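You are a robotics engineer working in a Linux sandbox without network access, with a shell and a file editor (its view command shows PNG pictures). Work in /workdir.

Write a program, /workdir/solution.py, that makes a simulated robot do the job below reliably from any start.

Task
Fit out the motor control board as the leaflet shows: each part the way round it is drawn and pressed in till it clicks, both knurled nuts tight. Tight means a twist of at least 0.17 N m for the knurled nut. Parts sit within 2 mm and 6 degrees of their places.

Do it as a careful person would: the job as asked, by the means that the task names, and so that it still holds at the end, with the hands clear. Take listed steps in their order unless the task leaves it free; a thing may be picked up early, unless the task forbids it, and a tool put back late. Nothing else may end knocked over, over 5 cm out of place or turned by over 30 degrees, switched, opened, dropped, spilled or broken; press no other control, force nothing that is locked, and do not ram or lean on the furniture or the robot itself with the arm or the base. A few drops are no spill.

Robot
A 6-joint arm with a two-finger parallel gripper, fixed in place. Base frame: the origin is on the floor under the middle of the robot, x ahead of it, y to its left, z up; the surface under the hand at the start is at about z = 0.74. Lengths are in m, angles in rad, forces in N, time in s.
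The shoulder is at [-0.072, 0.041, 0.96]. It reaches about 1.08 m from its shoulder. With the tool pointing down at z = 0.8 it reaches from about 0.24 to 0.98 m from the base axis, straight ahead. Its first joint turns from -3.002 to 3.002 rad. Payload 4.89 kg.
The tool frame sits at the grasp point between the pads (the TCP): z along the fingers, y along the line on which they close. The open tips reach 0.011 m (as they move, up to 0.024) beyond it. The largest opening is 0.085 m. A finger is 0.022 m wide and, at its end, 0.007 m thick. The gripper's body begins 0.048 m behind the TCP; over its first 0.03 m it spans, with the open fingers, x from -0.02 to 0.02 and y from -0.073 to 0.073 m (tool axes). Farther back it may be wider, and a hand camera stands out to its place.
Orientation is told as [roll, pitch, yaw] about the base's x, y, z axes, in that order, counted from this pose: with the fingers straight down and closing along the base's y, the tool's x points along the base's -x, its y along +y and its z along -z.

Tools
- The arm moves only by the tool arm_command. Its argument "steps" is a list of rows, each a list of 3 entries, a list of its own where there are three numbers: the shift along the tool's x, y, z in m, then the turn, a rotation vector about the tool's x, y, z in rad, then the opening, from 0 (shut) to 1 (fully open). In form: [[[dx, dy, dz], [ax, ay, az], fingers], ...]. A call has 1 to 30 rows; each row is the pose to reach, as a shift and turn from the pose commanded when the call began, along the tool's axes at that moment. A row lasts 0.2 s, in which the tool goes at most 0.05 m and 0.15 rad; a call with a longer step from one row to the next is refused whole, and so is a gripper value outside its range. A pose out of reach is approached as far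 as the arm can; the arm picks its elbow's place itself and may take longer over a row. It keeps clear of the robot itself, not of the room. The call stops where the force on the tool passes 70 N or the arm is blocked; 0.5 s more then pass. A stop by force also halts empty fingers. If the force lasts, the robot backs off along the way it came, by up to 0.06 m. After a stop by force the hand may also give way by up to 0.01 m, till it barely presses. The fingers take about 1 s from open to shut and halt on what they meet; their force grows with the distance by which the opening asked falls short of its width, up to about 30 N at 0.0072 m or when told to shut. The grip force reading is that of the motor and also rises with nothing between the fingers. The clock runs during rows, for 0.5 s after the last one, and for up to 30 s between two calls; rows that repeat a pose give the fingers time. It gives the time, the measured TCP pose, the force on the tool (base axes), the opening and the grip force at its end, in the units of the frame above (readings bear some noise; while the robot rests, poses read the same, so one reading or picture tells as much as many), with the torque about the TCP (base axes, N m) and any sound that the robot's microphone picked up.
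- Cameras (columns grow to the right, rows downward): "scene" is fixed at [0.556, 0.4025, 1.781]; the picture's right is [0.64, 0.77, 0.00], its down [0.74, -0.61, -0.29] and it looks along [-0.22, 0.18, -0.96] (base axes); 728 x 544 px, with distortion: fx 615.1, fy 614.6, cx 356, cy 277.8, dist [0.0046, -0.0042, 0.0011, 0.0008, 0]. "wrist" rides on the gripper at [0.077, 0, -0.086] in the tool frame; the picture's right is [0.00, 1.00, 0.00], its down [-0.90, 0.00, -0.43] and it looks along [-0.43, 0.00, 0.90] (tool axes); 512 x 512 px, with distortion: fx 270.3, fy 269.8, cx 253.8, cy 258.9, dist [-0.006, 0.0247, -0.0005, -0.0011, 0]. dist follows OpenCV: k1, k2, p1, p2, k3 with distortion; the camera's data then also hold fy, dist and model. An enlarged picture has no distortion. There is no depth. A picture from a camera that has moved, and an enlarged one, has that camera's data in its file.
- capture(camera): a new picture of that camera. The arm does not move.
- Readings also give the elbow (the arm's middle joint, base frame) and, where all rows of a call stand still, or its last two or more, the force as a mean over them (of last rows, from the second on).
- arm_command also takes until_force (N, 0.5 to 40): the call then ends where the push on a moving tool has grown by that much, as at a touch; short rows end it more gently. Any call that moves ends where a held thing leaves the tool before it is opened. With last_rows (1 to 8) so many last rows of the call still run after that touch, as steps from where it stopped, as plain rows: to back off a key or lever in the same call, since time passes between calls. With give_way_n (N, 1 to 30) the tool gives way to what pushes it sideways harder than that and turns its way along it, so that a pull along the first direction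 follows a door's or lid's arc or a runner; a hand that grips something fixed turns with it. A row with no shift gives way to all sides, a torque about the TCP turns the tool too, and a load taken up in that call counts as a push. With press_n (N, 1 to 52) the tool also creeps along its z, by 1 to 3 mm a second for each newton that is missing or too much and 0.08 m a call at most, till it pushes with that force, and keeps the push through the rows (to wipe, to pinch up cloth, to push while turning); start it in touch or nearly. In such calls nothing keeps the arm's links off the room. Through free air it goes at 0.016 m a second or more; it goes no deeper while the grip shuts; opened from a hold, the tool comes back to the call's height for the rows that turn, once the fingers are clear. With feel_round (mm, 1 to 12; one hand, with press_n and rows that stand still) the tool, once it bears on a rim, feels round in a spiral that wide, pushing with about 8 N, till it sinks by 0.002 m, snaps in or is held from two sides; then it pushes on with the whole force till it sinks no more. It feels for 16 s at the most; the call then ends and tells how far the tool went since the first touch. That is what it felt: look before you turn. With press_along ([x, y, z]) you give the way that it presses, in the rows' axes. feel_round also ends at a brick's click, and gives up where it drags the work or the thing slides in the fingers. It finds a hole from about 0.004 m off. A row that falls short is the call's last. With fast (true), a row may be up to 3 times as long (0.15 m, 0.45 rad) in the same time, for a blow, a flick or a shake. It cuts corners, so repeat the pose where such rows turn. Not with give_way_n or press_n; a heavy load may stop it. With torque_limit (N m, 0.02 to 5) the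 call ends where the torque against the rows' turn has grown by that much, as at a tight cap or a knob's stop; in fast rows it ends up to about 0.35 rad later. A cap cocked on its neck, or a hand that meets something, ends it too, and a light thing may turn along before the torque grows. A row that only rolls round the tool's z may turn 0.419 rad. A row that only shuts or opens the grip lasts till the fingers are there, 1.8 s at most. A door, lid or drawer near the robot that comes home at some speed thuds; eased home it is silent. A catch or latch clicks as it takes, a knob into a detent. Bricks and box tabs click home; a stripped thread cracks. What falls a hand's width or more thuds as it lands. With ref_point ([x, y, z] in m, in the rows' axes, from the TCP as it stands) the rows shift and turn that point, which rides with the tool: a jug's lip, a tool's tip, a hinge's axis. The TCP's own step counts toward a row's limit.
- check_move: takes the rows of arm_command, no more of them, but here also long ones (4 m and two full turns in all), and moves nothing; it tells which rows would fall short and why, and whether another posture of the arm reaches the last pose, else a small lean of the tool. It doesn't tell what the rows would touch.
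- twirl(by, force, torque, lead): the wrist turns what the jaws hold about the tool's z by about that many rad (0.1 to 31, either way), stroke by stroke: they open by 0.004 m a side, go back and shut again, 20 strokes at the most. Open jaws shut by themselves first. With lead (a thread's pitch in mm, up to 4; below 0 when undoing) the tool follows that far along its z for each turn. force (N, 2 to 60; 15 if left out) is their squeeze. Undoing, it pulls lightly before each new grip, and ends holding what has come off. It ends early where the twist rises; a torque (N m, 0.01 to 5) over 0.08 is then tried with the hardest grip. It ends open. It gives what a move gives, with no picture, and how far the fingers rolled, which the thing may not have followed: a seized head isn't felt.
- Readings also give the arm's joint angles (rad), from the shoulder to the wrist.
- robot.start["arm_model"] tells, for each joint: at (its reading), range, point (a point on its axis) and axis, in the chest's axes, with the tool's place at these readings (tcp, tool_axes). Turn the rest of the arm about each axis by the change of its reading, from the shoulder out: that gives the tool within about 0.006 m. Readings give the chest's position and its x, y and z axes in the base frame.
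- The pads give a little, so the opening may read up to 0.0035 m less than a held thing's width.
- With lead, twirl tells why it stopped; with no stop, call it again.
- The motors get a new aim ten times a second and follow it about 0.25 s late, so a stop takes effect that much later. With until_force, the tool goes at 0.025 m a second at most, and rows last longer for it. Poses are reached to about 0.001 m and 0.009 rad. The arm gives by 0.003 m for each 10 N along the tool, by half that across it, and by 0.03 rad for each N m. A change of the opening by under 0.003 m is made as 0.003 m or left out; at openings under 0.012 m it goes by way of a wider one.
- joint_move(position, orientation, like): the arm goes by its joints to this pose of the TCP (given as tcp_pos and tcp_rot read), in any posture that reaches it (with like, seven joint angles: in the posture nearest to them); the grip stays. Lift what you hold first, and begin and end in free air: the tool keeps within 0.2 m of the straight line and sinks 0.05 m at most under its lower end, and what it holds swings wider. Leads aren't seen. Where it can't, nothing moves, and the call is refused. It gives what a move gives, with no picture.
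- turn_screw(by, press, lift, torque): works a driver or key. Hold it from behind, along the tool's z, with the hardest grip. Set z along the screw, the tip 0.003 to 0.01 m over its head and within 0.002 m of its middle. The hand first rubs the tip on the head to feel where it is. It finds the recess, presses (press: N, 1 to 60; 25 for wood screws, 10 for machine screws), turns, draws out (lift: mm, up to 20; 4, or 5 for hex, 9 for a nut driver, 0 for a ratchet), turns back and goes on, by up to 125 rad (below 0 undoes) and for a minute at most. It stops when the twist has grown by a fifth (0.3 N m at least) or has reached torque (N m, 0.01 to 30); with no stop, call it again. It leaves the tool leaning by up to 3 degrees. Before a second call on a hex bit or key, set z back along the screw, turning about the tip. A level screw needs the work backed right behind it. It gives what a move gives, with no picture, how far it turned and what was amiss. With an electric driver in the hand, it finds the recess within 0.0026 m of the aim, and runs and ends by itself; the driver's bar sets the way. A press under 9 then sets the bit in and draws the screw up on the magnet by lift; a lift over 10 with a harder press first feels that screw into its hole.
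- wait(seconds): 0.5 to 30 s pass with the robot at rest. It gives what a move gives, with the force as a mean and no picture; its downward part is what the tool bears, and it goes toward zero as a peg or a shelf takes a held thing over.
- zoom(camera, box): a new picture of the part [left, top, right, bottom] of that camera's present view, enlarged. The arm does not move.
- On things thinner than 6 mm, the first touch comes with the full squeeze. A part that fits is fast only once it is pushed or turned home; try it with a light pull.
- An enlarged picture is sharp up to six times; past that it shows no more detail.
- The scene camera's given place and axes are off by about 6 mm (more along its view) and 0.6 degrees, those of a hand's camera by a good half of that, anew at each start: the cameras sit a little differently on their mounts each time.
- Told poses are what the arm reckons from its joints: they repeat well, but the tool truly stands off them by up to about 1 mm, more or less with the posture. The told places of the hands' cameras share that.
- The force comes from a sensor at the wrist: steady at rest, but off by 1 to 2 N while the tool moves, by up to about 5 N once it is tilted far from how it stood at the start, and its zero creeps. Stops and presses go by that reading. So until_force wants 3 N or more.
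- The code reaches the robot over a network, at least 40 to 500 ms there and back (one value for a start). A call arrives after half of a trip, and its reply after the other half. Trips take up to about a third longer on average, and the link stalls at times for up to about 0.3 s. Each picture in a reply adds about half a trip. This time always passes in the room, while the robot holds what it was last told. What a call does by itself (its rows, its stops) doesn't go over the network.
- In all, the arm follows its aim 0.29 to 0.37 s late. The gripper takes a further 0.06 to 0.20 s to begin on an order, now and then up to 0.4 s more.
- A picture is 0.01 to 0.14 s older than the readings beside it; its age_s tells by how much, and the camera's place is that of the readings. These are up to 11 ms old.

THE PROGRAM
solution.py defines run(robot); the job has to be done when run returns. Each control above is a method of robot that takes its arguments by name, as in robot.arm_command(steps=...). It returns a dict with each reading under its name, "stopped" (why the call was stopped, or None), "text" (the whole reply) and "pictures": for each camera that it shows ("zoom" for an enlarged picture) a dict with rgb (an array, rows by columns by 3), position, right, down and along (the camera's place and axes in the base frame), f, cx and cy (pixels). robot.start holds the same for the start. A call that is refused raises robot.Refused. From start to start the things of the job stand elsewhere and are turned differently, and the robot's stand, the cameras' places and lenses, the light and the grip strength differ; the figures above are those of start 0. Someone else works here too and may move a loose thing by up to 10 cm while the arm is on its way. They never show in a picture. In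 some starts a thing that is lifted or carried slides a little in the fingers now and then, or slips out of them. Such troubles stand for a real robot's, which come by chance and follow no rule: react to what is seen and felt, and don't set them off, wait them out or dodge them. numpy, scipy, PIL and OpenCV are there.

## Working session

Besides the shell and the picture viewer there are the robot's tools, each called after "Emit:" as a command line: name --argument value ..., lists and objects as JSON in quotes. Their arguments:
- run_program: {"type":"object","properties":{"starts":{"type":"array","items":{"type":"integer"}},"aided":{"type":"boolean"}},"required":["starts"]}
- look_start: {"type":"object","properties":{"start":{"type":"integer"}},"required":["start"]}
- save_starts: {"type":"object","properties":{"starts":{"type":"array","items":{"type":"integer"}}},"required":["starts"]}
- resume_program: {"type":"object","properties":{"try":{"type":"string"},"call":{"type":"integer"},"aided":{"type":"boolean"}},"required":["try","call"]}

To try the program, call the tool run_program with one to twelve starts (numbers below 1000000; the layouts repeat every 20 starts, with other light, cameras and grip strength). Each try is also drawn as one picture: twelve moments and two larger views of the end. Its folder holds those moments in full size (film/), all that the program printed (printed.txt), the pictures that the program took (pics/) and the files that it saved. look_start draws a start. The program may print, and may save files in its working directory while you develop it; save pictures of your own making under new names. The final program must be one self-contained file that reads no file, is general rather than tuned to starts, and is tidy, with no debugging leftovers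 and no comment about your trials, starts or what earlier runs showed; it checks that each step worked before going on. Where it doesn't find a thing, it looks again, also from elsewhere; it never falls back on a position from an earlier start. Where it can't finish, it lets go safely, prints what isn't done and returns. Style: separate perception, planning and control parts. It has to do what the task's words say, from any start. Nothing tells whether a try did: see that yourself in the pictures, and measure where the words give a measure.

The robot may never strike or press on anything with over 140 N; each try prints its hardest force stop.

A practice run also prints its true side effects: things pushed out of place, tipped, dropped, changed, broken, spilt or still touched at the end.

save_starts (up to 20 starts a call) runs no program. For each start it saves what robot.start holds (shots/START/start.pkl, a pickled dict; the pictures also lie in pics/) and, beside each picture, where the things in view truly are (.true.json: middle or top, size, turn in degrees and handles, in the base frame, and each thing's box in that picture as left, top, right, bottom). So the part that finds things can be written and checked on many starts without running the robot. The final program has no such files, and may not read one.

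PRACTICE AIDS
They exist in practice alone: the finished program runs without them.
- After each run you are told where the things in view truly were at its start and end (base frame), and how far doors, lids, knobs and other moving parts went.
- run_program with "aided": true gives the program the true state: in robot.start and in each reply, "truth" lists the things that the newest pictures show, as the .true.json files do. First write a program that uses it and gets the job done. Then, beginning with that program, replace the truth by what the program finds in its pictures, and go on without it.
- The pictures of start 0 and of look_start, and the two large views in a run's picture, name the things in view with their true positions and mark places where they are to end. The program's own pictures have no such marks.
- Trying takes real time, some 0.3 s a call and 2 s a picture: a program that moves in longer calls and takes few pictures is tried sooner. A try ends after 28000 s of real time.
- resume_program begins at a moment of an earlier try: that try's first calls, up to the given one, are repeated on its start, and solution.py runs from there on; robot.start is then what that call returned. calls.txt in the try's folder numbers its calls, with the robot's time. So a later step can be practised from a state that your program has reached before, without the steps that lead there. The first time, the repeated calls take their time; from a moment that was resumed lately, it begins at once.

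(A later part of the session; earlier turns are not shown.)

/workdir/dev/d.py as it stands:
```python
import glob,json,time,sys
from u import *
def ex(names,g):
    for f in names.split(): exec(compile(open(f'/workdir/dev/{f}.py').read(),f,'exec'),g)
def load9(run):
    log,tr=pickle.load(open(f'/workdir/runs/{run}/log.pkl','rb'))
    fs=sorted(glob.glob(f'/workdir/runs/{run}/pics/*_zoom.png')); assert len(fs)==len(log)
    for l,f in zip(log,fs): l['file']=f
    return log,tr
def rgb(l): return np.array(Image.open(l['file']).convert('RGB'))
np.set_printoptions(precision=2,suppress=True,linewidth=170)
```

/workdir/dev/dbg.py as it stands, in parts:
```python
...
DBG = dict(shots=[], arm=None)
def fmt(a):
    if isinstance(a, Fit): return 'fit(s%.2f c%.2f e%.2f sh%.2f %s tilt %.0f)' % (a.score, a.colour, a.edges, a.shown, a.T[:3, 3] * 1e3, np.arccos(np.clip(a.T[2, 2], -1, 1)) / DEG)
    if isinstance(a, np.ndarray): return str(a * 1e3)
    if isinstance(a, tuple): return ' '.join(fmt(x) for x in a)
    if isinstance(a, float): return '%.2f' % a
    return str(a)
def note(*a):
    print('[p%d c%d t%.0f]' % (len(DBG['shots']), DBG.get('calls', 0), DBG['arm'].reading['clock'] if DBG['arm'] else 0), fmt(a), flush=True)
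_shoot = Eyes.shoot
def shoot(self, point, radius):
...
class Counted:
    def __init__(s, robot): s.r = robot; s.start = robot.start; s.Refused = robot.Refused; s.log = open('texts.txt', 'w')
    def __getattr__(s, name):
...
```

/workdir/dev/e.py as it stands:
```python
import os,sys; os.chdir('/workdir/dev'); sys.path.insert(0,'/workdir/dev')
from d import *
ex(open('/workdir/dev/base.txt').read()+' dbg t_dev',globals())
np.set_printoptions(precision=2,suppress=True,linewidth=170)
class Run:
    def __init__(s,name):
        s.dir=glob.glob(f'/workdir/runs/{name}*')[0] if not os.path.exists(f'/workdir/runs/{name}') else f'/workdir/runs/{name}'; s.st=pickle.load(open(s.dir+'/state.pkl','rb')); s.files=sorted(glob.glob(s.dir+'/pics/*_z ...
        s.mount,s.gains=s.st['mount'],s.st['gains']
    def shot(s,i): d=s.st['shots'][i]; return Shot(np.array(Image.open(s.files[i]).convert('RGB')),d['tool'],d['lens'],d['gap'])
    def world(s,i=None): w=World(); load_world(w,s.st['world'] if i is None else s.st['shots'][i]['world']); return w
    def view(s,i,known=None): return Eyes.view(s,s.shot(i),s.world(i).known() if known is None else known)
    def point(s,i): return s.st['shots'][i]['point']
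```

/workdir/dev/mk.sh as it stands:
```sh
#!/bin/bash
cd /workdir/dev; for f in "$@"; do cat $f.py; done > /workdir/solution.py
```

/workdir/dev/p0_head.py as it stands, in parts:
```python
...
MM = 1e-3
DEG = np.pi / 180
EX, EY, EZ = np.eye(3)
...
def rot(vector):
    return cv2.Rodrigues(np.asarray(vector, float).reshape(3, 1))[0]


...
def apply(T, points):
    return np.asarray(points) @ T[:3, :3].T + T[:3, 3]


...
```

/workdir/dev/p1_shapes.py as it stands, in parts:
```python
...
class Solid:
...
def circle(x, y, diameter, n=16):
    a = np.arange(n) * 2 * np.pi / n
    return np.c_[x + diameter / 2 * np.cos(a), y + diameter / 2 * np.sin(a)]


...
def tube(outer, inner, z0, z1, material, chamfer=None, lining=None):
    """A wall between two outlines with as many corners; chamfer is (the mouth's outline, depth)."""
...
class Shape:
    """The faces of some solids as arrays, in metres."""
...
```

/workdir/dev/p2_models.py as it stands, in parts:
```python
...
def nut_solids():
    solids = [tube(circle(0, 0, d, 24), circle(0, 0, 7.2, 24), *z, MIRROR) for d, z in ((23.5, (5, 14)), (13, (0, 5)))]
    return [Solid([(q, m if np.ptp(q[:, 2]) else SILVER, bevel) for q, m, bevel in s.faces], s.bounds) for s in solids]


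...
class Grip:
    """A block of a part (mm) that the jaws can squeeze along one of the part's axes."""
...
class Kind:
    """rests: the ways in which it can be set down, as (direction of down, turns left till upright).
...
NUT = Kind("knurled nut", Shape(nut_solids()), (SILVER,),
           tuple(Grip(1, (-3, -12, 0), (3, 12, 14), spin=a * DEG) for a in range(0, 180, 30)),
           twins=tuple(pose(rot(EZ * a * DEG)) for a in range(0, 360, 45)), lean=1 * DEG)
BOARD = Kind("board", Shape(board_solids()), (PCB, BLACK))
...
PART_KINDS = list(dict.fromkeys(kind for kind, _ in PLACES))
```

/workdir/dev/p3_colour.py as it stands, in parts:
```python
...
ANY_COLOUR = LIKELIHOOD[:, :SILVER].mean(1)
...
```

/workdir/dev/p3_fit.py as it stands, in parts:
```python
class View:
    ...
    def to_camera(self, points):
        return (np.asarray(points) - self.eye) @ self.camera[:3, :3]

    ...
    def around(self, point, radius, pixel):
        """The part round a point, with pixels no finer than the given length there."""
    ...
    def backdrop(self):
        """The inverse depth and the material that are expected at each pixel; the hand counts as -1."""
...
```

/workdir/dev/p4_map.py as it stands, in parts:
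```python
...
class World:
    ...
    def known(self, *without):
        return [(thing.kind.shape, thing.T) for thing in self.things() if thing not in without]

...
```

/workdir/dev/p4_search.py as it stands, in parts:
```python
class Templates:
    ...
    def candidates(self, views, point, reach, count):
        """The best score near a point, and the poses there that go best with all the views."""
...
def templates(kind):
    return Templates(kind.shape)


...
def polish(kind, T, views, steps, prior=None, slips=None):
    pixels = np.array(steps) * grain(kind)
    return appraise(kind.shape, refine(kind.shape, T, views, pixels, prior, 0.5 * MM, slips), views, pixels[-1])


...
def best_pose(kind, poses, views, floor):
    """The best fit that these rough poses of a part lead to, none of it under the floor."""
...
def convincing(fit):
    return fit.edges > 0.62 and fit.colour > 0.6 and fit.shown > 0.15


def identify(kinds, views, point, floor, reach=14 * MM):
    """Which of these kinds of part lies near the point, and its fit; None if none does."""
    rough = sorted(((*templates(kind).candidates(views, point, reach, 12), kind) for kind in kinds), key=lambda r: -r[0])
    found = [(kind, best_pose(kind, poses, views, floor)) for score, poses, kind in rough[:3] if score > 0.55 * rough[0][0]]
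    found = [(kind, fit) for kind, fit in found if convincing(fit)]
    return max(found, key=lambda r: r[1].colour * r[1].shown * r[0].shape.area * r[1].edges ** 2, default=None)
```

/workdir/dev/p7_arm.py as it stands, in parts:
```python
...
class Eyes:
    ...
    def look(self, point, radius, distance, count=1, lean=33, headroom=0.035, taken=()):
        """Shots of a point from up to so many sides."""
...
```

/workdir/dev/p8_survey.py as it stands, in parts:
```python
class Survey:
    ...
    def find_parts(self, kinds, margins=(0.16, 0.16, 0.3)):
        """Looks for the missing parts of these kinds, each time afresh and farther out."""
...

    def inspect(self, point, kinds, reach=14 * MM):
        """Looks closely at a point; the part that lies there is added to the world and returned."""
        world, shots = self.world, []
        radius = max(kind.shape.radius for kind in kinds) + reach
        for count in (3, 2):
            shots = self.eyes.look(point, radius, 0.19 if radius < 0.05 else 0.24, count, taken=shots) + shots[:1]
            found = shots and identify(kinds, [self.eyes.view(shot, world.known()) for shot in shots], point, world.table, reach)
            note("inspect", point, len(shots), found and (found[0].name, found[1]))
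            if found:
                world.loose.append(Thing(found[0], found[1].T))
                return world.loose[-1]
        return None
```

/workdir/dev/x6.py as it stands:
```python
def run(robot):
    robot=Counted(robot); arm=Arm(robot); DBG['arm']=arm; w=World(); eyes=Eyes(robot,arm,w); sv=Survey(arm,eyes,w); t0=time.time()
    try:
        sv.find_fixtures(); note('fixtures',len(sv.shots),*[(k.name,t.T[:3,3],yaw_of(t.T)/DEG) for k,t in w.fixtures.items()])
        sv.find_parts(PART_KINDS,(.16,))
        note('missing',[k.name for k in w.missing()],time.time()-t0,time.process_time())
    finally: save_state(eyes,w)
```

View /tmp/a.png

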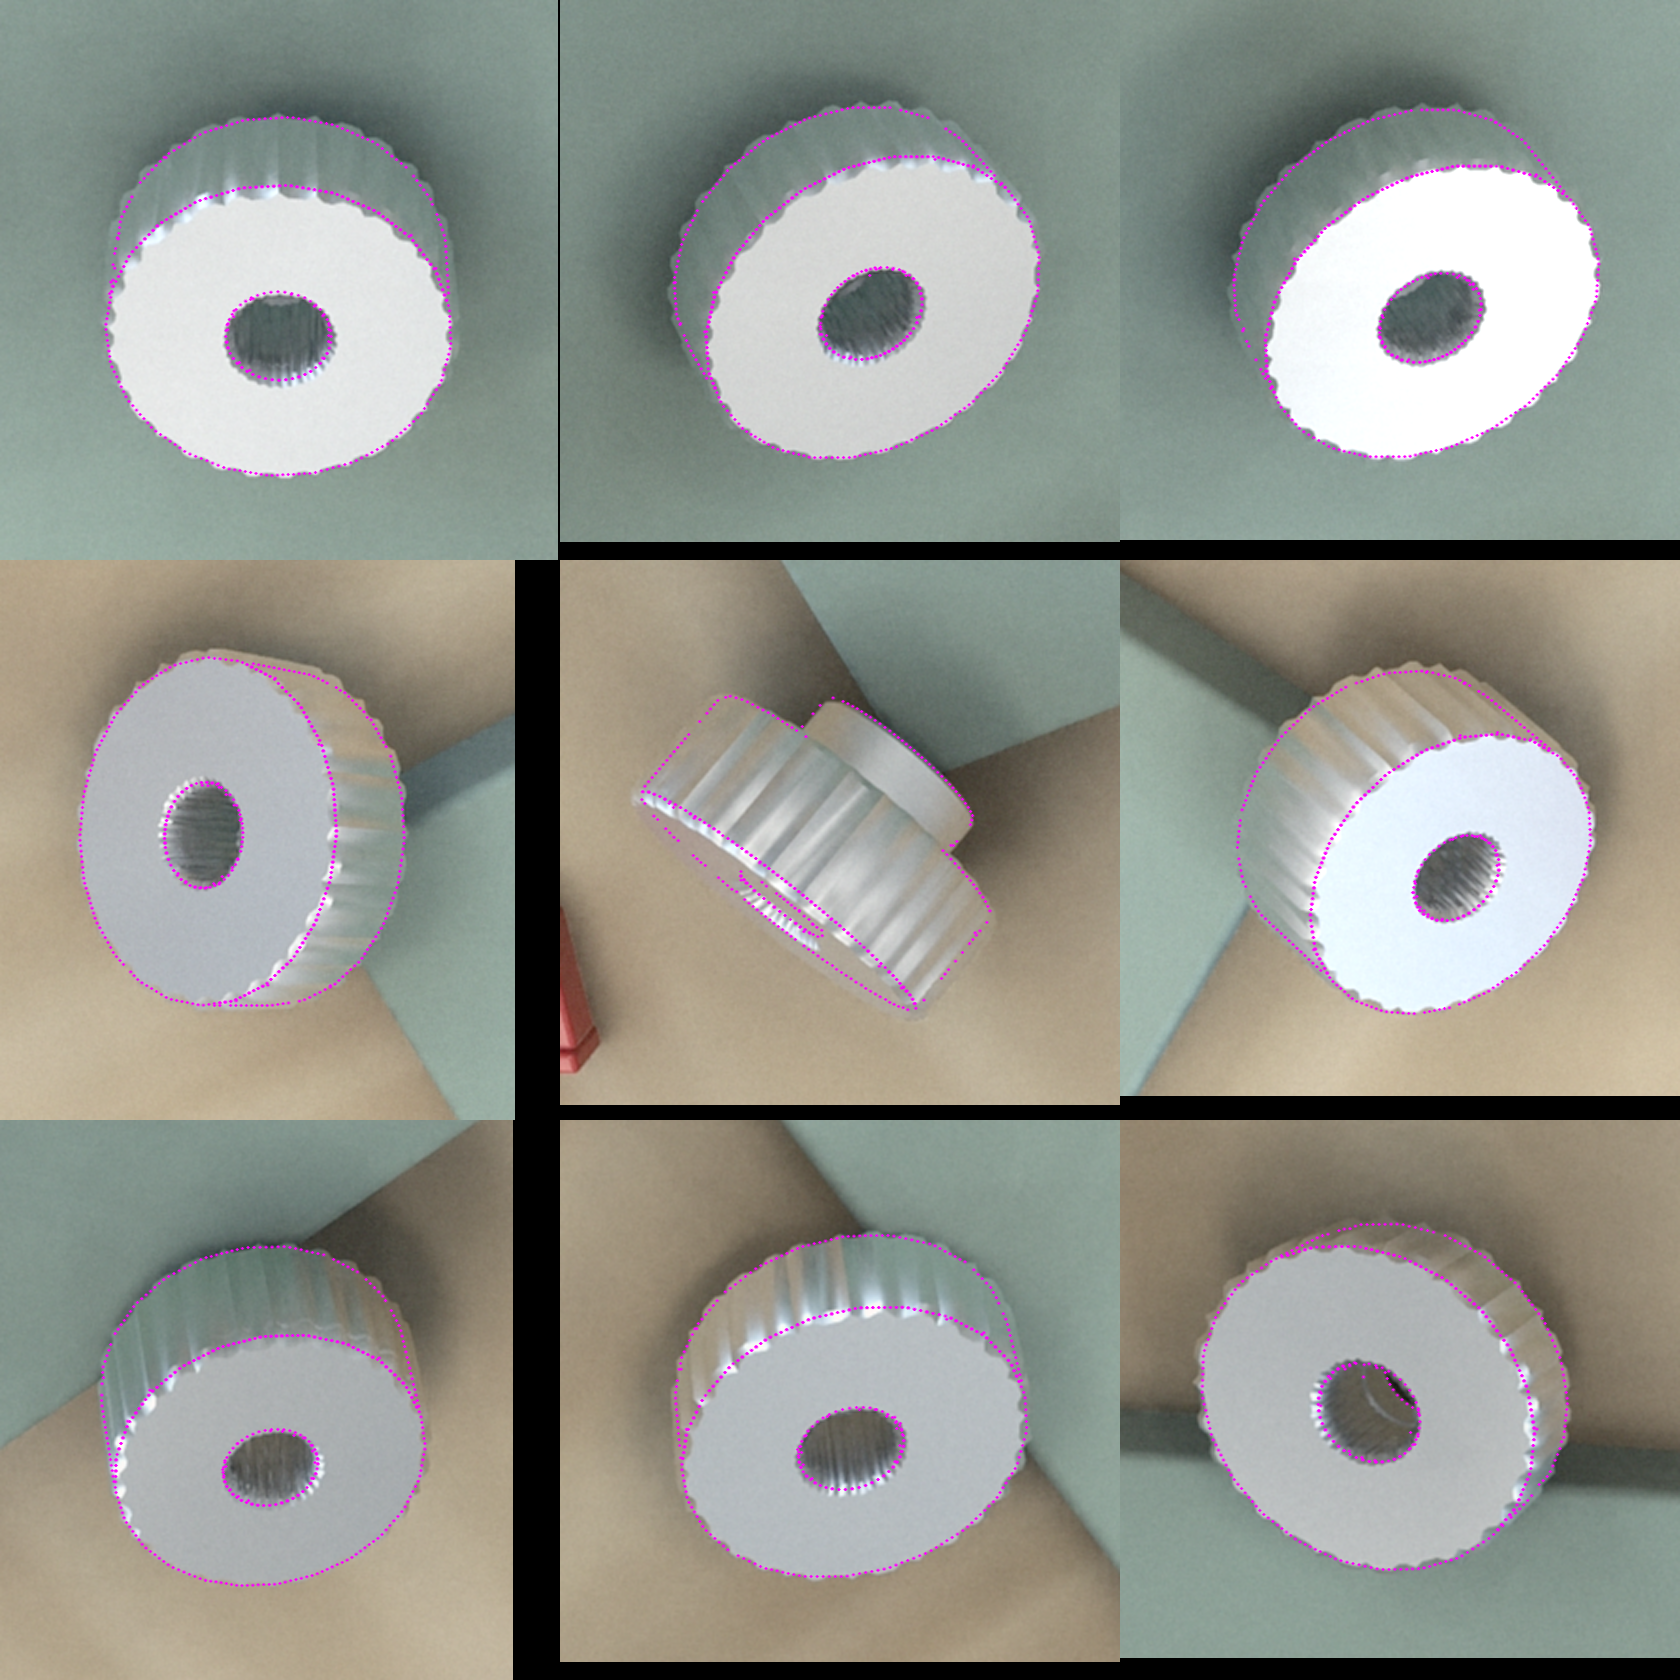

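```bash
cd /workdir/dev; cat > /tmp/q.py <<'E'
exec(open('/workdir/dev/e.py').read())
G=[]
for n,I in (('010_start0',(25,26,27)),('010_start0',(30,31,32)),('010_start5',(54,55,56)),('010_start16',(34,35,36)),('010_start16',(29,30,31))):
    R=Run(n); V=[R.view(i) for i in I]; p=R.point(I[0]); f=best_pose(NUT,templates(NUT).candidates(V,p,.014,12)[1],V,.74); G.append((V,f.T))
def nut(D,h,z,c=13.4,H=14):
    solids = [tube(circle(0, 0, d, 24), circle(0, 0, h, 24), *z, MIRROR) for d, z in ((D, (z, H)), (c, (0, z)))]
    return Kind('n',Shape([Solid([(q, m if np.ptp(q[:, 2]) else SILVER, bevel) for q, m, bevel in s.faces], s.bounds) for s in solids]))
for a in ((24,7.4,5),(24.3,7.6,5),(24.3,8,5),(24.3,7.6,4.5),(24.3,7.6,4),(24.6,7.8,4.5)):
    K=nut(*a); F=[polish(K,T,V,(3,2,1.4,1,1,1)) for V,T in G]
    print(a,np.array([apply(f.T,K.shape.corners)[:,2].min()*1e3 for f in F]),np.array([f.edges for f in F]),np.array([np.abs(f.slips).max()*1e3 for f in F]),np.array([np.arccos(f.T[2,2])/DEG for f in F]))
E
OMP_NUM_THREADS=1 python3 /tmp/q.py
```

```text
(24, 7.4, 5) [749.54 741.73 741.84 749.87 750.18] [0.73 0.69 0.78 0.71 0.75] [0.48 1.47 1.19 0.47 1.12] [ 1.89 49.83 13.28  0.74  1.5 ]
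(24.3, 7.6, 5) [748.   740.81 740.42 748.41 748.91] [0.7  0.71 0.77 0.69 0.74] [0.82 0.85 0.96 0.69 1.03] [ 1.69 50.07 13.43  0.48  1.61]
(24.3, 8, 5) [747.69 740.49 740.3  748.   748.69] [0.69 0.71 0.74 0.66 0.71] [1.14 0.57 1.08 1.09 1.13] [ 1.71 50.15 13.75  0.13  1.74]
(24.3, 7.6, 4.5) [747.48 739.22 739.45 747.65 747.94] [0.76 0.74 0.8  0.75 0.78] [1.1  0.99 0.73 1.25 0.9 ] [ 1.94 50.31 13.43  0.61  1.48]
(24.3, 7.6, 4) [746.8  737.98 738.65 747.02 747.1 ] [0.82 0.73 0.83 0.81 0.82] [1.69 1.34 1.4  1.7  1.71] [ 1.62 50.23 13.46  0.74  0.95]
(24.6, 7.8, 4.5) [745.98 738.37 738.03 746.12 746.77] [0.76 0.73 0.79 0.73 0.77] [2.17 1.31 1.81 2.23 1.75] [ 1.77 50.55 13.88  0.38  1.79]
```

```bash
cd /workdir/dev; python3 - <<'E'
s=open('p2_models.py').read()
s=s.replace("circle(0, 0, 7.2, 24), *z, MIRROR) for d, z in ((23.5, (5, 14)), (13, (0, 5)))","circle(0, 0, 7.5, 24), *z, MIRROR) for d, z in ((24.1, (4, 14)), (13.4, (0, 4)))")
s=s.replace("Grip(1, (-3, -12, 0), (3, 12, 14), spin","Grip(1, (-3, -12, 4), (3, 12, 14), spin").replace("lean=1 * DEG)","lean=1 * DEG,\n           core=EZ * 9 * MM, disguises=(rot(EX * np.pi),))")
open('p2_models.py','w').write(s)
s=open('p4_search.py').read()
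s=s.replace("def identify(kinds, views, point, floor, reach=14 * MM):","def identify(kinds, views, point, floor):")
s=s.replace('''    rough = sorted(((*templates(kind).candidates(views, point, reach, 12), kind) for kind in kinds), key=lambda r: -r[0])
''','''    rough = [(*templates(kind).candidates(views, point, min(0.9 * kind.shape.radius, 22 * MM), 12), kind) for kind in kinds]
    rough.sort(key=lambda row: -row[0])
''')
s=s.replace("return fit.edges > 0.62 and","return fit.edges > 0.6 and")
open('p4_search.py','w').write(s)
s=open('p8_survey.py').read()
s=s.replace("def inspect(self, point, kinds, reach=14 * MM):","def inspect(self, point, kinds):").replace("for kind in kinds) + reach","for kind in kinds) + 16 * MM").replace("point, world.table, reach)","point, world.table)")
s=s.replace('''        for count in (3, 2):
            shots = self.eyes.look(point, radius, 0.19 if radius < 0.05 else 0.24, count, taken=shots) + shots[:1]
            found = shots and identify(kinds, [self.eyes.view(shot, world.known()) for shot in shots], point, world.table)
''','''        for count in (3, 2):
            shots = self.eyes.look(point, radius, 0.19 if radius < 0.05 else 0.24, count, taken=shots) + shots[:1]
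            views = [self.eyes.view(shot, world.known()) for shot in shots]
            if sum(strange_area(view, point) for view in views) < 60 * MM ** 2 * len(views):
                note("nothing at", point)
                return None
            found = views and identify(kinds, views, point, world.table)
''')
open('p8_survey.py','w').write(s)
s=open('p4_search.py').read()
s=s.replace('''def identify(''','''def strange_area(view, point, radius=20 * MM):
    """How much of what a view shows round a point is not the backdrop."""
    crop = view.around(point, radius, 0.5 * MM)
    return np.sum(ANY_COLOUR[crop.cells] > crop.background) * (crop.to_camera(point)[2] / crop.f) ** 2


def identify(''')
open('p4_search.py','w').write(s)
s=open('dbg.py').read()
s=s.replace('''def note(*a):
    print('[p%d c%d t%.0f]' % (len(DBG['shots']), DBG.get('calls', 0), DBG['arm'].reading['clock'] if DBG['arm'] else 0), fmt(a), flush=True)
''','''def note(*a):
    print('[p%d c%d t%.0f]' % (len(DBG['shots']), DBG.get('calls', 0), DBG['arm'].reading['clock'] if DBG['arm'] else 0), fmt(a), flush=True, file=DBG.get('notes'))
''').replace("s.log = open('texts.txt', 'w')","s.log = open('texts.txt', 'w'); DBG['notes'] = open('notes.txt', 'w'); DBG['shots'] = []; DBG['calls'] = 0")
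open('dbg.py','w').write(s)
s=open('x6.py').read()
s=s.replace("sv.find_parts(PART_KINDS,(.16,))","sv.find_parts(PART_KINDS,(.16,.16))").replace("note('missing'","print(len(DBG['shots']),'missing'")
open('x6.py','w').write(s)
E
./mk.sh $(cat base.txt) dbg x6; cd ..; python3 -c "import solution"
```

```text
(no output)
```

Emit:
run_program --starts '[0,9,5,16,4,7]'

```text
start 0: the program ran to its end; ended at 634 s after 230 calls; force stops 0; side effects: none; picture: runs/011_start0/film.png
truly, at the start (base frame, m): control board chassis middle [0.315, 0.688, 0.771], turned 0.0 degrees; fan bridge middle [0.622, 0.818, 0.755], turned 108.0 degrees; motor driver middle [-0.012, 0.608, 0.756], turned 118.0 degrees; terminal block middle [0.006, 0.682, 0.754], turned -71.0 degrees; motor driver middle [0.02, 0.601, 0.756], turned -65.0 degrees; terminal block middle [0.12, 0.651, 0.754], turned -159.0 degrees; motor driver middle [0.404, 0.581, 0.751], turned 111.0 degrees; terminal block middle [0.106, 0.725, 0.754], turned -121.0 degrees; motor driver middle [0.195, 0.572, 0.751], turned 107.0 degrees; terminal block middle [0.236, 0.523, 0.746], turned 107.0 degrees; flat fuse middle [0.68, 0.542, 0.742], turned 66.0 degrees; flat fuse middle [0.445, 0.591, 0.75], turned 129.0 degrees; flat fuse middle [0.533, 0.568, 0.742], turned -35.0 degrees; relay middle [0.334, 0.573, 0.753], turned -4.0 degrees; processor card middle [0.024, 0.766, 0.761], turned 0.0 degrees; radio card middle [0.125, 0.765, 0.768], turned 0.0 degrees
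truly, at the end (base frame, m): control board chassis middle [0.315, 0.688, 0.771], turned 0.0 degrees; fan bridge middle [0.626, 0.895, 0.748], turned 113.0 degrees; motor driver middle [-0.012, 0.608, 0.756], turned 118.0 degrees; terminal block middle [0.006, 0.682, 0.754], turned -71.0 degrees; motor driver middle [0.02, 0.601, 0.756], turned -65.0 degrees; terminal block middle [0.12, 0.651, 0.754], turned -159.0 degrees; motor driver middle [0.404, 0.581, 0.751], turned 111.0 degrees; terminal block middle [0.106, 0.725, 0.754], turned -121.0 degrees; motor driver middle [0.195, 0.572, 0.751], turned 107.0 degrees; flat fuse middle [0.68, 0.542, 0.742], turned 66.0 degrees; flat fuse middle [0.445, 0.591, 0.75], turned 129.0 degrees; flat fuse middle [0.533, 0.568, 0.742], turned -35.0 degrees; relay middle [0.334, 0.573, 0.753], turned -4.0 degrees; processor card middle [0.024, 0.766, 0.761], turned 0.0 degrees; radio card middle [0.125, 0.765, 0.768], turned 0.0 degrees; knurled nut middle [0.539, 0.68, 0.755], turned -152.0 degrees
106 missing [] 520.2269740104675 108.090965324

start 9: the program ran to its end; ended at 313 s after 136 calls; force stops 0; side effects: none; picture: runs/011_start9/film.png
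truly, at the start (base frame, m): control board chassis middle [0.639, 0.334, 0.771], turned -45.0 degrees; fan bridge middle [0.954, 0.206, 0.755], turned -131.0 degrees; motor driver middle [0.323, 0.444, 0.751], turned 44.0 degrees; terminal block middle [0.407, 0.434, 0.754], turned 77.0 degrees; motor driver middle [0.336, 0.428, 0.751], turned -140.0 degrees; terminal block middle [0.401, 0.526, 0.754], turned -38.0 degrees; motor driver middle [0.491, 0.436, 0.756], turned -111.0 degrees; terminal block middle [0.495, 0.498, 0.762], turned 45.0 degrees; motor driver middle [0.575, 0.462, 0.756], turned 82.0 degrees; terminal block middle [0.519, 0.288, 0.746], turned 89.0 degrees; flat fuse middle [0.968, 0.347, 0.742], turned -54.0 degrees; flat fuse middle [0.576, 0.247, 0.742], turned -29.0 degrees; flat fuse middle [0.735, 0.144, 0.75], turned -15.0 degrees; relay middle [0.76, 0.22, 0.765], turned 45.0 degrees; processor card middle [0.488, 0.595, 0.761], turned -45.0 degrees; radio card middle [0.559, 0.523, 0.768], turned -45.0 degrees
truly, at the end (base frame, m): control board chassis middle [0.639, 0.334, 0.771], turned -45.0 degrees; fan bridge middle [0.954, 0.206, 0.755], turned -131.0 degrees; terminal block middle [0.401, 0.526, 0.754], turned -38.0 degrees; motor driver middle [0.491, 0.436, 0.756], turned -111.0 degrees; terminal block middle [0.495, 0.498, 0.762], turned 45.0 degrees; motor driver middle [0.575, 0.462, 0.756], turned 82.0 degrees; terminal block middle [0.519, 0.288, 0.746], turned 89.0 degrees; flat fuse middle [0.968, 0.347, 0.742], turned -54.0 degrees; flat fuse middle [0.576, 0.247, 0.742], turned -29.0 degrees; flat fuse middle [0.735, 0.144, 0.75], turned -15.0 degrees; relay middle [0.76, 0.22, 0.765], turned 45.0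 degrees; processor card middle [0.488, 0.595, 0.761], turned -45.0 degrees; radio card middle [0.559, 0.523, 0.768], turned -45.0 degrees; knurled nut middle [0.829, 0.15, 0.755], turned 90.0 degrees; knurled nut middle [0.773, 0.073, 0.755], turned 115.0 degrees; fuse board middle [0.819, 0.168, 0.748], turned -45.0 degrees
66 missing [] 305.8242361545563 72.89883924

start 5: the program ran to its end; ended at 332 s after 142 calls; force stops 0; side effects: none; picture: runs/011_start5/film.png
truly, at the start (base frame, m): control board chassis middle [0.674, 0.299, 0.771], turned -45.0 degrees; fan bridge middle [0.901, 0.18, 0.763], turned -45.0 degrees; motor driver middle [0.357, 0.543, 0.75], turned -148.0 degrees; terminal block middle [0.474, 0.57, 0.754], turned -131.0 degrees; motor driver middle [0.405, 0.456, 0.756], turned -34.0 degrees; terminal block middle [0.51, 0.521, 0.754], turned -49.0 degrees; motor driver middle [0.604, 0.439, 0.756], turned 127.0 degrees; terminal block middle [0.511, 0.413, 0.754], turned 159.0 degrees; motor driver middle [0.475, 0.335, 0.751], turned 72.0 degrees; terminal block middle [0.598, 0.226, 0.746], turned 29.0 degrees; flat fuse middle [0.973, 0.197, 0.742], turned -80.0 degrees; flat fuse middle [0.735, 0.199, 0.75], turned -119.0 degrees; flat fuse middle [1.014, 0.212, 0.742], turned -38.0 degrees; relay middle [0.795, 0.185, 0.765], turned 45.0 degrees; processor card middle [0.56, 0.522, 0.756], turned 124.0 degrees; radio card middle [0.594, 0.488, 0.768], turned -45.0 degrees
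truly, at the end (base frame, m): control board chassis middle [0.674, 0.299, 0.771], turned -45.0 degrees; fan bridge middle [0.901, 0.18, 0.763], turned -45.0 degrees; motor driver middle [0.357, 0.543, 0.75], turned -148.0 degrees; terminal block middle [0.474, 0.57, 0.754], turned -131.0 degrees; motor driver middle [0.405, 0.456, 0.756], turned -34.0 degrees; terminal block middle [0.51, 0.521, 0.754], turned -49.0 degrees; motor driver middle [0.604, 0.439, 0.756], turned 127.0 degrees; terminal block middle [0.511, 0.413, 0.754], turned 159.0 degrees; motor driver middle [0.475, 0.335, 0.751], turned 72.0 degrees; terminal block middle [0.598, 0.226, 0.746], turned 29.0 degrees; flat fuse middle [0.973, 0.197, 0.742], turned -80.0 degrees; flat fuse middle [0.735, 0.199, 0.75], turned -119.0 degrees; flat fuse middle [1.014, 0.212, 0.742], turned -38.0 degrees; relay middle [0.795, 0.185, 0.765], turned 45.0 degrees; processor card middle [0.56, 0.522, 0.756], turned 124.0 degrees; radio card middle [0.594, 0.488, 0.768], turned -45.0 degrees
67 missing [] 322.2158033847809 72.756721574

start 16: the program ran to its end; ended at 368 s after 143 calls; force stops 0; side effects: none; picture: runs/011_start16/film.png
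truly, at the start (base frame, m): control board chassis middle [0.315, 0.738, 0.771], turned 0.0 degrees; fan bridge middle [0.56, 0.814, 0.763], turned 0.0 degrees; motor driver middle [-0.073, 0.704, 0.748], turned -151.0 degrees; terminal block middle [0.171, 0.78, 0.754], turned 177.0 degrees; motor driver middle [0.035, 0.608, 0.748], turned 162.0 degrees; terminal block middle [0.054, 0.774, 0.754], turned -121.0 degrees; motor driver middle [0.104, 0.577, 0.751], turned -81.0 degrees; terminal block middle [0.121, 0.696, 0.754], turned 176.0 degrees; motor driver middle [0.099, 0.62, 0.75], turned 10.0 degrees; terminal block middle [0.357, 0.626, 0.746], turned -95.0 degrees; flat fuse middle [0.558, 0.605, 0.742], turned 33.0 degrees; flat fuse middle [0.426, 0.699, 0.75], turned -92.0 degrees; flat fuse middle [0.614, 0.864, 0.746], turned -171.0 degrees; relay middle [0.46, 0.627, 0.758], turned -97.0 degrees; processor card middle [0.025, 0.816, 0.761], turned 0.0 degrees; radio card middle [0.125, 0.815, 0.768], turned 0.0 degrees
truly, at the end (base frame, m): control board chassis middle [0.315, 0.738, 0.771], turned 0.0 degrees; fan bridge middle [0.56, 0.814, 0.763], turned 0.0 degrees; motor driver middle [-0.073, 0.704, 0.748], turned -151.0 degrees; terminal block middle [0.171, 0.78, 0.754], turned 177.0 degrees; motor driver middle [0.035, 0.608, 0.748], turned 162.0 degrees; terminal block middle [0.054, 0.774, 0.754], turned -121.0 degrees; motor driver middle [0.104, 0.577, 0.751], turned -81.0 degrees; terminal block middle [0.121, 0.696, 0.754], turned 176.0 degrees; motor driver middle [0.099, 0.62, 0.75], turned 10.0 degrees; terminal block middle [0.357, 0.626, 0.746], turned -95.0 degrees; flat fuse middle [0.558, 0.605, 0.742], turned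 33.0 degrees; flat fuse middle [0.426, 0.699, 0.75], turned -92.0 degrees; flat fuse middle [0.614, 0.864, 0.746], turned -171.0 degrees; relay middle [0.46, 0.627, 0.758], turned -97.0 degrees; processor card middle [0.025, 0.816, 0.761], turned 0.0 degrees; knurled nut middle [0.539, 0.751, 0.755], turned 37.0 degrees
66 missing [] 313.1261339187622 69.944629035

start 4: the program ran to its end; ended at 378 s after 147 calls; force stops 0; side effects: none; picture: runs/011_start4/film.png
truly, at the start (base frame, m): control board chassis middle [0.749, 0.274, 0.771], turned 4.0 degrees; fan bridge middle [0.834, -0.085, 0.755], turned -150.0 degrees; motor driver middle [0.647, 0.635, 0.751], turned -30.0 degrees; terminal block middle [0.619, 0.394, 0.746], turned -124.0 degrees; motor driver middle [0.635, 0.561, 0.751], turned -66.0 degrees; terminal block middle [0.783, 0.583, 0.754], turned 145.0 degrees; motor driver middle [0.704, 0.376, 0.748], turned 83.0 degrees; terminal block middle [0.832, 0.544, 0.754], turned -32.0 degrees; motor driver middle [0.706, 0.519, 0.756], turned 109.0 degrees; terminal block middle [0.83, 0.431, 0.754], turned 7.0 degrees; flat fuse middle [0.653, 0.075, 0.742], turned 68.0 degrees; flat fuse middle [0.683, 0.121, 0.746], turned -91.0 degrees; flat fuse middle [0.718, -0.056, 0.75], turned 75.0 degrees; relay middle [0.861, 0.107, 0.761], turned 54.0 degrees; processor card middle [0.866, 0.576, 0.761], turned -90.0 degrees; radio card middle [0.865, 0.475, 0.768], turned -90.0 degrees
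truly, at the end (base frame, m): control board chassis middle [0.749, 0.274, 0.771], turned 4.0 degrees; fan bridge middle [0.834, -0.085, 0.755], turned -150.0 degrees; motor driver middle [0.647, 0.635, 0.751], turned -30.0 degrees; terminal block middle [0.619, 0.394, 0.746], turned -124.0 degrees; motor driver middle [0.635, 0.561, 0.751], turned -66.0 degrees; terminal block middle [0.783, 0.583, 0.754], turned 145.0 degrees; motor driver middle [0.704, 0.376, 0.748], turned 83.0 degrees; terminal block middle [0.832, 0.544, 0.754], turned -32.0 degrees; motor driver middle [0.706, 0.519, 0.756], turned 109.0 degrees; terminal block middle [0.83, 0.431, 0.754], turned 7.0 degrees; flat fuse middle [0.653, 0.075, 0.742], turned 68.0 degrees; flat fuse middle [0.683, 0.121, 0.746], turned -91.0 degrees; flat fuse middle [0.718, -0.056, 0.75], turned 75.0 degrees; relay middle [0.861, 0.107, 0.761], turned 54.0 degrees; processor card middle [0.866, 0.576, 0.761], turned -90.0 degrees; radio card middle [0.865, 0.475, 0.768], turned -90.0 degrees
65 missing [] 325.89547395706177 68.592746143

start 7: the program ran to its end; ended at 339 s after 148 calls; force stops 0; side effects: none; picture: runs/011_start7/film.png
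truly, at the start (base frame, m): control board chassis middle [0.798, -0.018, 0.771], turned -89.0 degrees; fan bridge middle [0.813, -0.464, 0.752], turned 31.0 degrees; motor driver middle [0.626, 0.303, 0.751], turned -132.0 degrees; terminal block middle [0.802, 0.314, 0.762], turned -90.0 degrees; motor driver middle [0.71, 0.359, 0.751], turned 56.0 degrees; terminal block middle [0.751, 0.238, 0.754], turned 89.0 degrees; motor driver middle [0.769, 0.333, 0.756], turned 124.0 degrees; terminal block middle [0.782, 0.258, 0.754], turned 80.0 degrees; motor driver middle [0.619, 0.096, 0.751], turned -146.0 degrees; terminal block middle [0.621, 0.162, 0.746], turned 42.0 degrees; flat fuse middle [0.933, -0.377, 0.742], turned 91.0 degrees; flat fuse middle [0.702, -0.191, 0.75], turned -32.0 degrees; flat fuse middle [0.688, -0.321, 0.75], turned 31.0 degrees; relay middle [0.639, -0.196, 0.753], turned 48.0 degrees; processor card middle [0.85, 0.312, 0.756], turned 96.0 degrees; radio card middle [0.865, 0.175, 0.768], turned -90.0 degrees
truly, at the end (base frame, m): control board chassis middle [0.798, -0.018, 0.771], turned -89.0 degrees; fan bridge middle [0.813, -0.464, 0.752], turned 31.0 degrees; motor driver middle [0.626, 0.303, 0.751], turned -132.0 degrees; terminal block middle [0.802, 0.314, 0.762], turned -90.0 degrees; motor driver middle [0.71, 0.359, 0.751], turned 56.0 degrees; terminal block middle [0.751, 0.238, 0.754], turned 89.0 degrees; motor driver middle [0.769, 0.333, 0.756], turned 124.0 degrees; terminal block middle [0.782, 0.258, 0.754], turned 80.0 degrees; motor driver middle [0.619, 0.096, 0.751], turned -146.0 degrees; terminal block middle [0.621, 0.162, 0.746], turned 42.0 degrees; flat fuse middle [0.933, -0.377,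 0.742], turned 91.0 degrees; flat fuse middle [0.702, -0.191, 0.75], turned -32.0 degrees; flat fuse middle [0.688, -0.321, 0.75], turned 31.0 degrees; relay middle [0.639, -0.196, 0.753], turned 48.0 degrees; processor card middle [0.85, 0.312, 0.756], turned 96.0 degrees; radio card middle [0.865, 0.175, 0.768], turned -90.0 degrees
69 missing [] 313.3759033679962 74.726550839
```

```bash
cd /workdir; for r in runs/011_*; do echo $r; grep -E "None|nothing|nut|relay" $r/notes.txt | cut -c1-150; done
```

```text
runs/011_start0
[p19 c42 t110] inspect [622.3 820.2 747.8] 3 None
[p21 c46 t124] inspect [622.3 820.2 747.8] 3 None
[p24 c53 t145] inspect [622.3 808.2 747.8] 3 None
[p26 c57 t157] nothing at [622.3 808.2 747.8]
[p29 c64 t173] inspect [618.3 832.2 747.8] 3 None
[p31 c68 t186] inspect [618.3 832.2 747.8] 3 None
[p34 c74 t199] inspect [634.3 816.2 754.8] 3 None
[p36 c78 t216] inspect [634.3 816.2 754.8] 3 None
[p39 c84 t234] inspect [630.3 828.2 754.8] 3 None
[p41 c88 t244] inspect [630.3 828.2 754.8] 3 None
[p44 c95 t266] inspect [610.3 820.2 754.8] 3 None
[p46 c99 t278] inspect [610.3 820.2 754.8] 3 None
[p52 c113 t323] inspect [686.3 580.2 754.8] 3 knurled nut fit(s5.51 c2.12 e0.75 sh1.18 [678.  586.2 745.3] tilt 50)
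[p55 c119 t339] inspect [538.3 680.2 754.8] 3 knurled nut fit(s6.07 c2.04 e0.84 sh1.34 [538.2 680.5 748. ] tilt 2)
[p106 c230 t633] inspect [330.3 572.2 754.8] 3 relay fit(s7.48 c2.55 e0.94 sh1.45 [341.6 572.1 753.4] tilt 90)
runs/011_start16
[p21 c46 t105] inspect [459.  622.8 755. ] 3 relay fit(s7.25 c2.45 e0.95 sh1.41 [460.8 635.7 761.7] tilt 114)
[p27 c59 t147] inspect [679.  690.8 755. ] 3 knurled nut fit(s6.30 c2.31 e0.83 sh1.29 [674.  688.2 748.2] tilt 1)
[p30 c66 t166] inspect [543.  754.8 755. ] 3 knurled nut fit(s6.18 c2.03 e0.83 sh1.42 [538.9 752.1 748.1] tilt 1)
runs/011_start4
[p20 c44 t94] inspect [866.2 105.5 755.4] 3 relay fit(s7.45 c2.56 e0.93 sh1.46 [860.1 114.  761.9] tilt 90)
[p26 c59 t154] inspect [758.2   5.5 755.4] 3 knurled nut fit(s6.06 c1.98 e0.84 sh1.35 [758.8   2.4 748.9] tilt 1)
[p29 c66 t174] inspect [926.2   9.5 755.4] 3 knurled nut fit(s6.24 c2.21 e0.85 sh1.29 [917.7   8.7 742.2] tilt 9)
runs/011_start5
[p25 c55 t127] inspect [797.3 186.  754.6] 3 relay fit(s6.60 c1.90 e0.94 sh1.49 [794.6 183.3 756. ] tilt 1)
[p28 c62 t145] inspect [877.3  70.  754.6] 3 knurled nut fit(s6.08 c2.05 e0.83 sh1.34 [871.8  68.  747.5] tilt 1)
[p31 c68 t159] inspect [965.3  62.  754.6] 3 knurled nut fit(s6.45 c2.46 e0.85 sh1.25 [967.3  66.8 740.4] tilt 13)
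runs/011_start7
[p24 c51 t100] inspect [ 634.1 -199.1  755. ] 3 relay fit(s7.49 c2.57 e0.94 sh1.45 [ 643.8 -190.8  753.5] tilt 90)
[p36 c76 t170] inspect [ 642.1 -259.1  755. ] 3 knurled nut fit(s5.71 c1.98 e0.77 sh1.33 [ 639.1 -263.5  739.5] tilt 1)
[p39 c83 t187] inspect [ 770.1 -287.1  755. ] 3 knurled nut fit(s5.95 c1.99 e0.82 sh1.34 [ 772.7 -284.3  748.1] tilt 1)
runs/011_start9
[p24 c51 t120] inspect [751.2 230.2 754.6] 3 relay fit(s6.63 c1.94 e0.96 sh1.43 [760.7 219.6 756.7] tilt 0)
[p30 c63 t153] inspect [827.2 154.2 754.6] 3 knurled nut fit(s5.65 c1.87 e0.78 sh1.35 [829.4 149.4 747.4] tilt 1)
[p33 c69 t166] inspect [775.2  82.2 754.6] 3 knurled nut fit(s5.47 c1.80 e0.79 sh1.28 [773.6  72.3 747.6] tilt 1)
```

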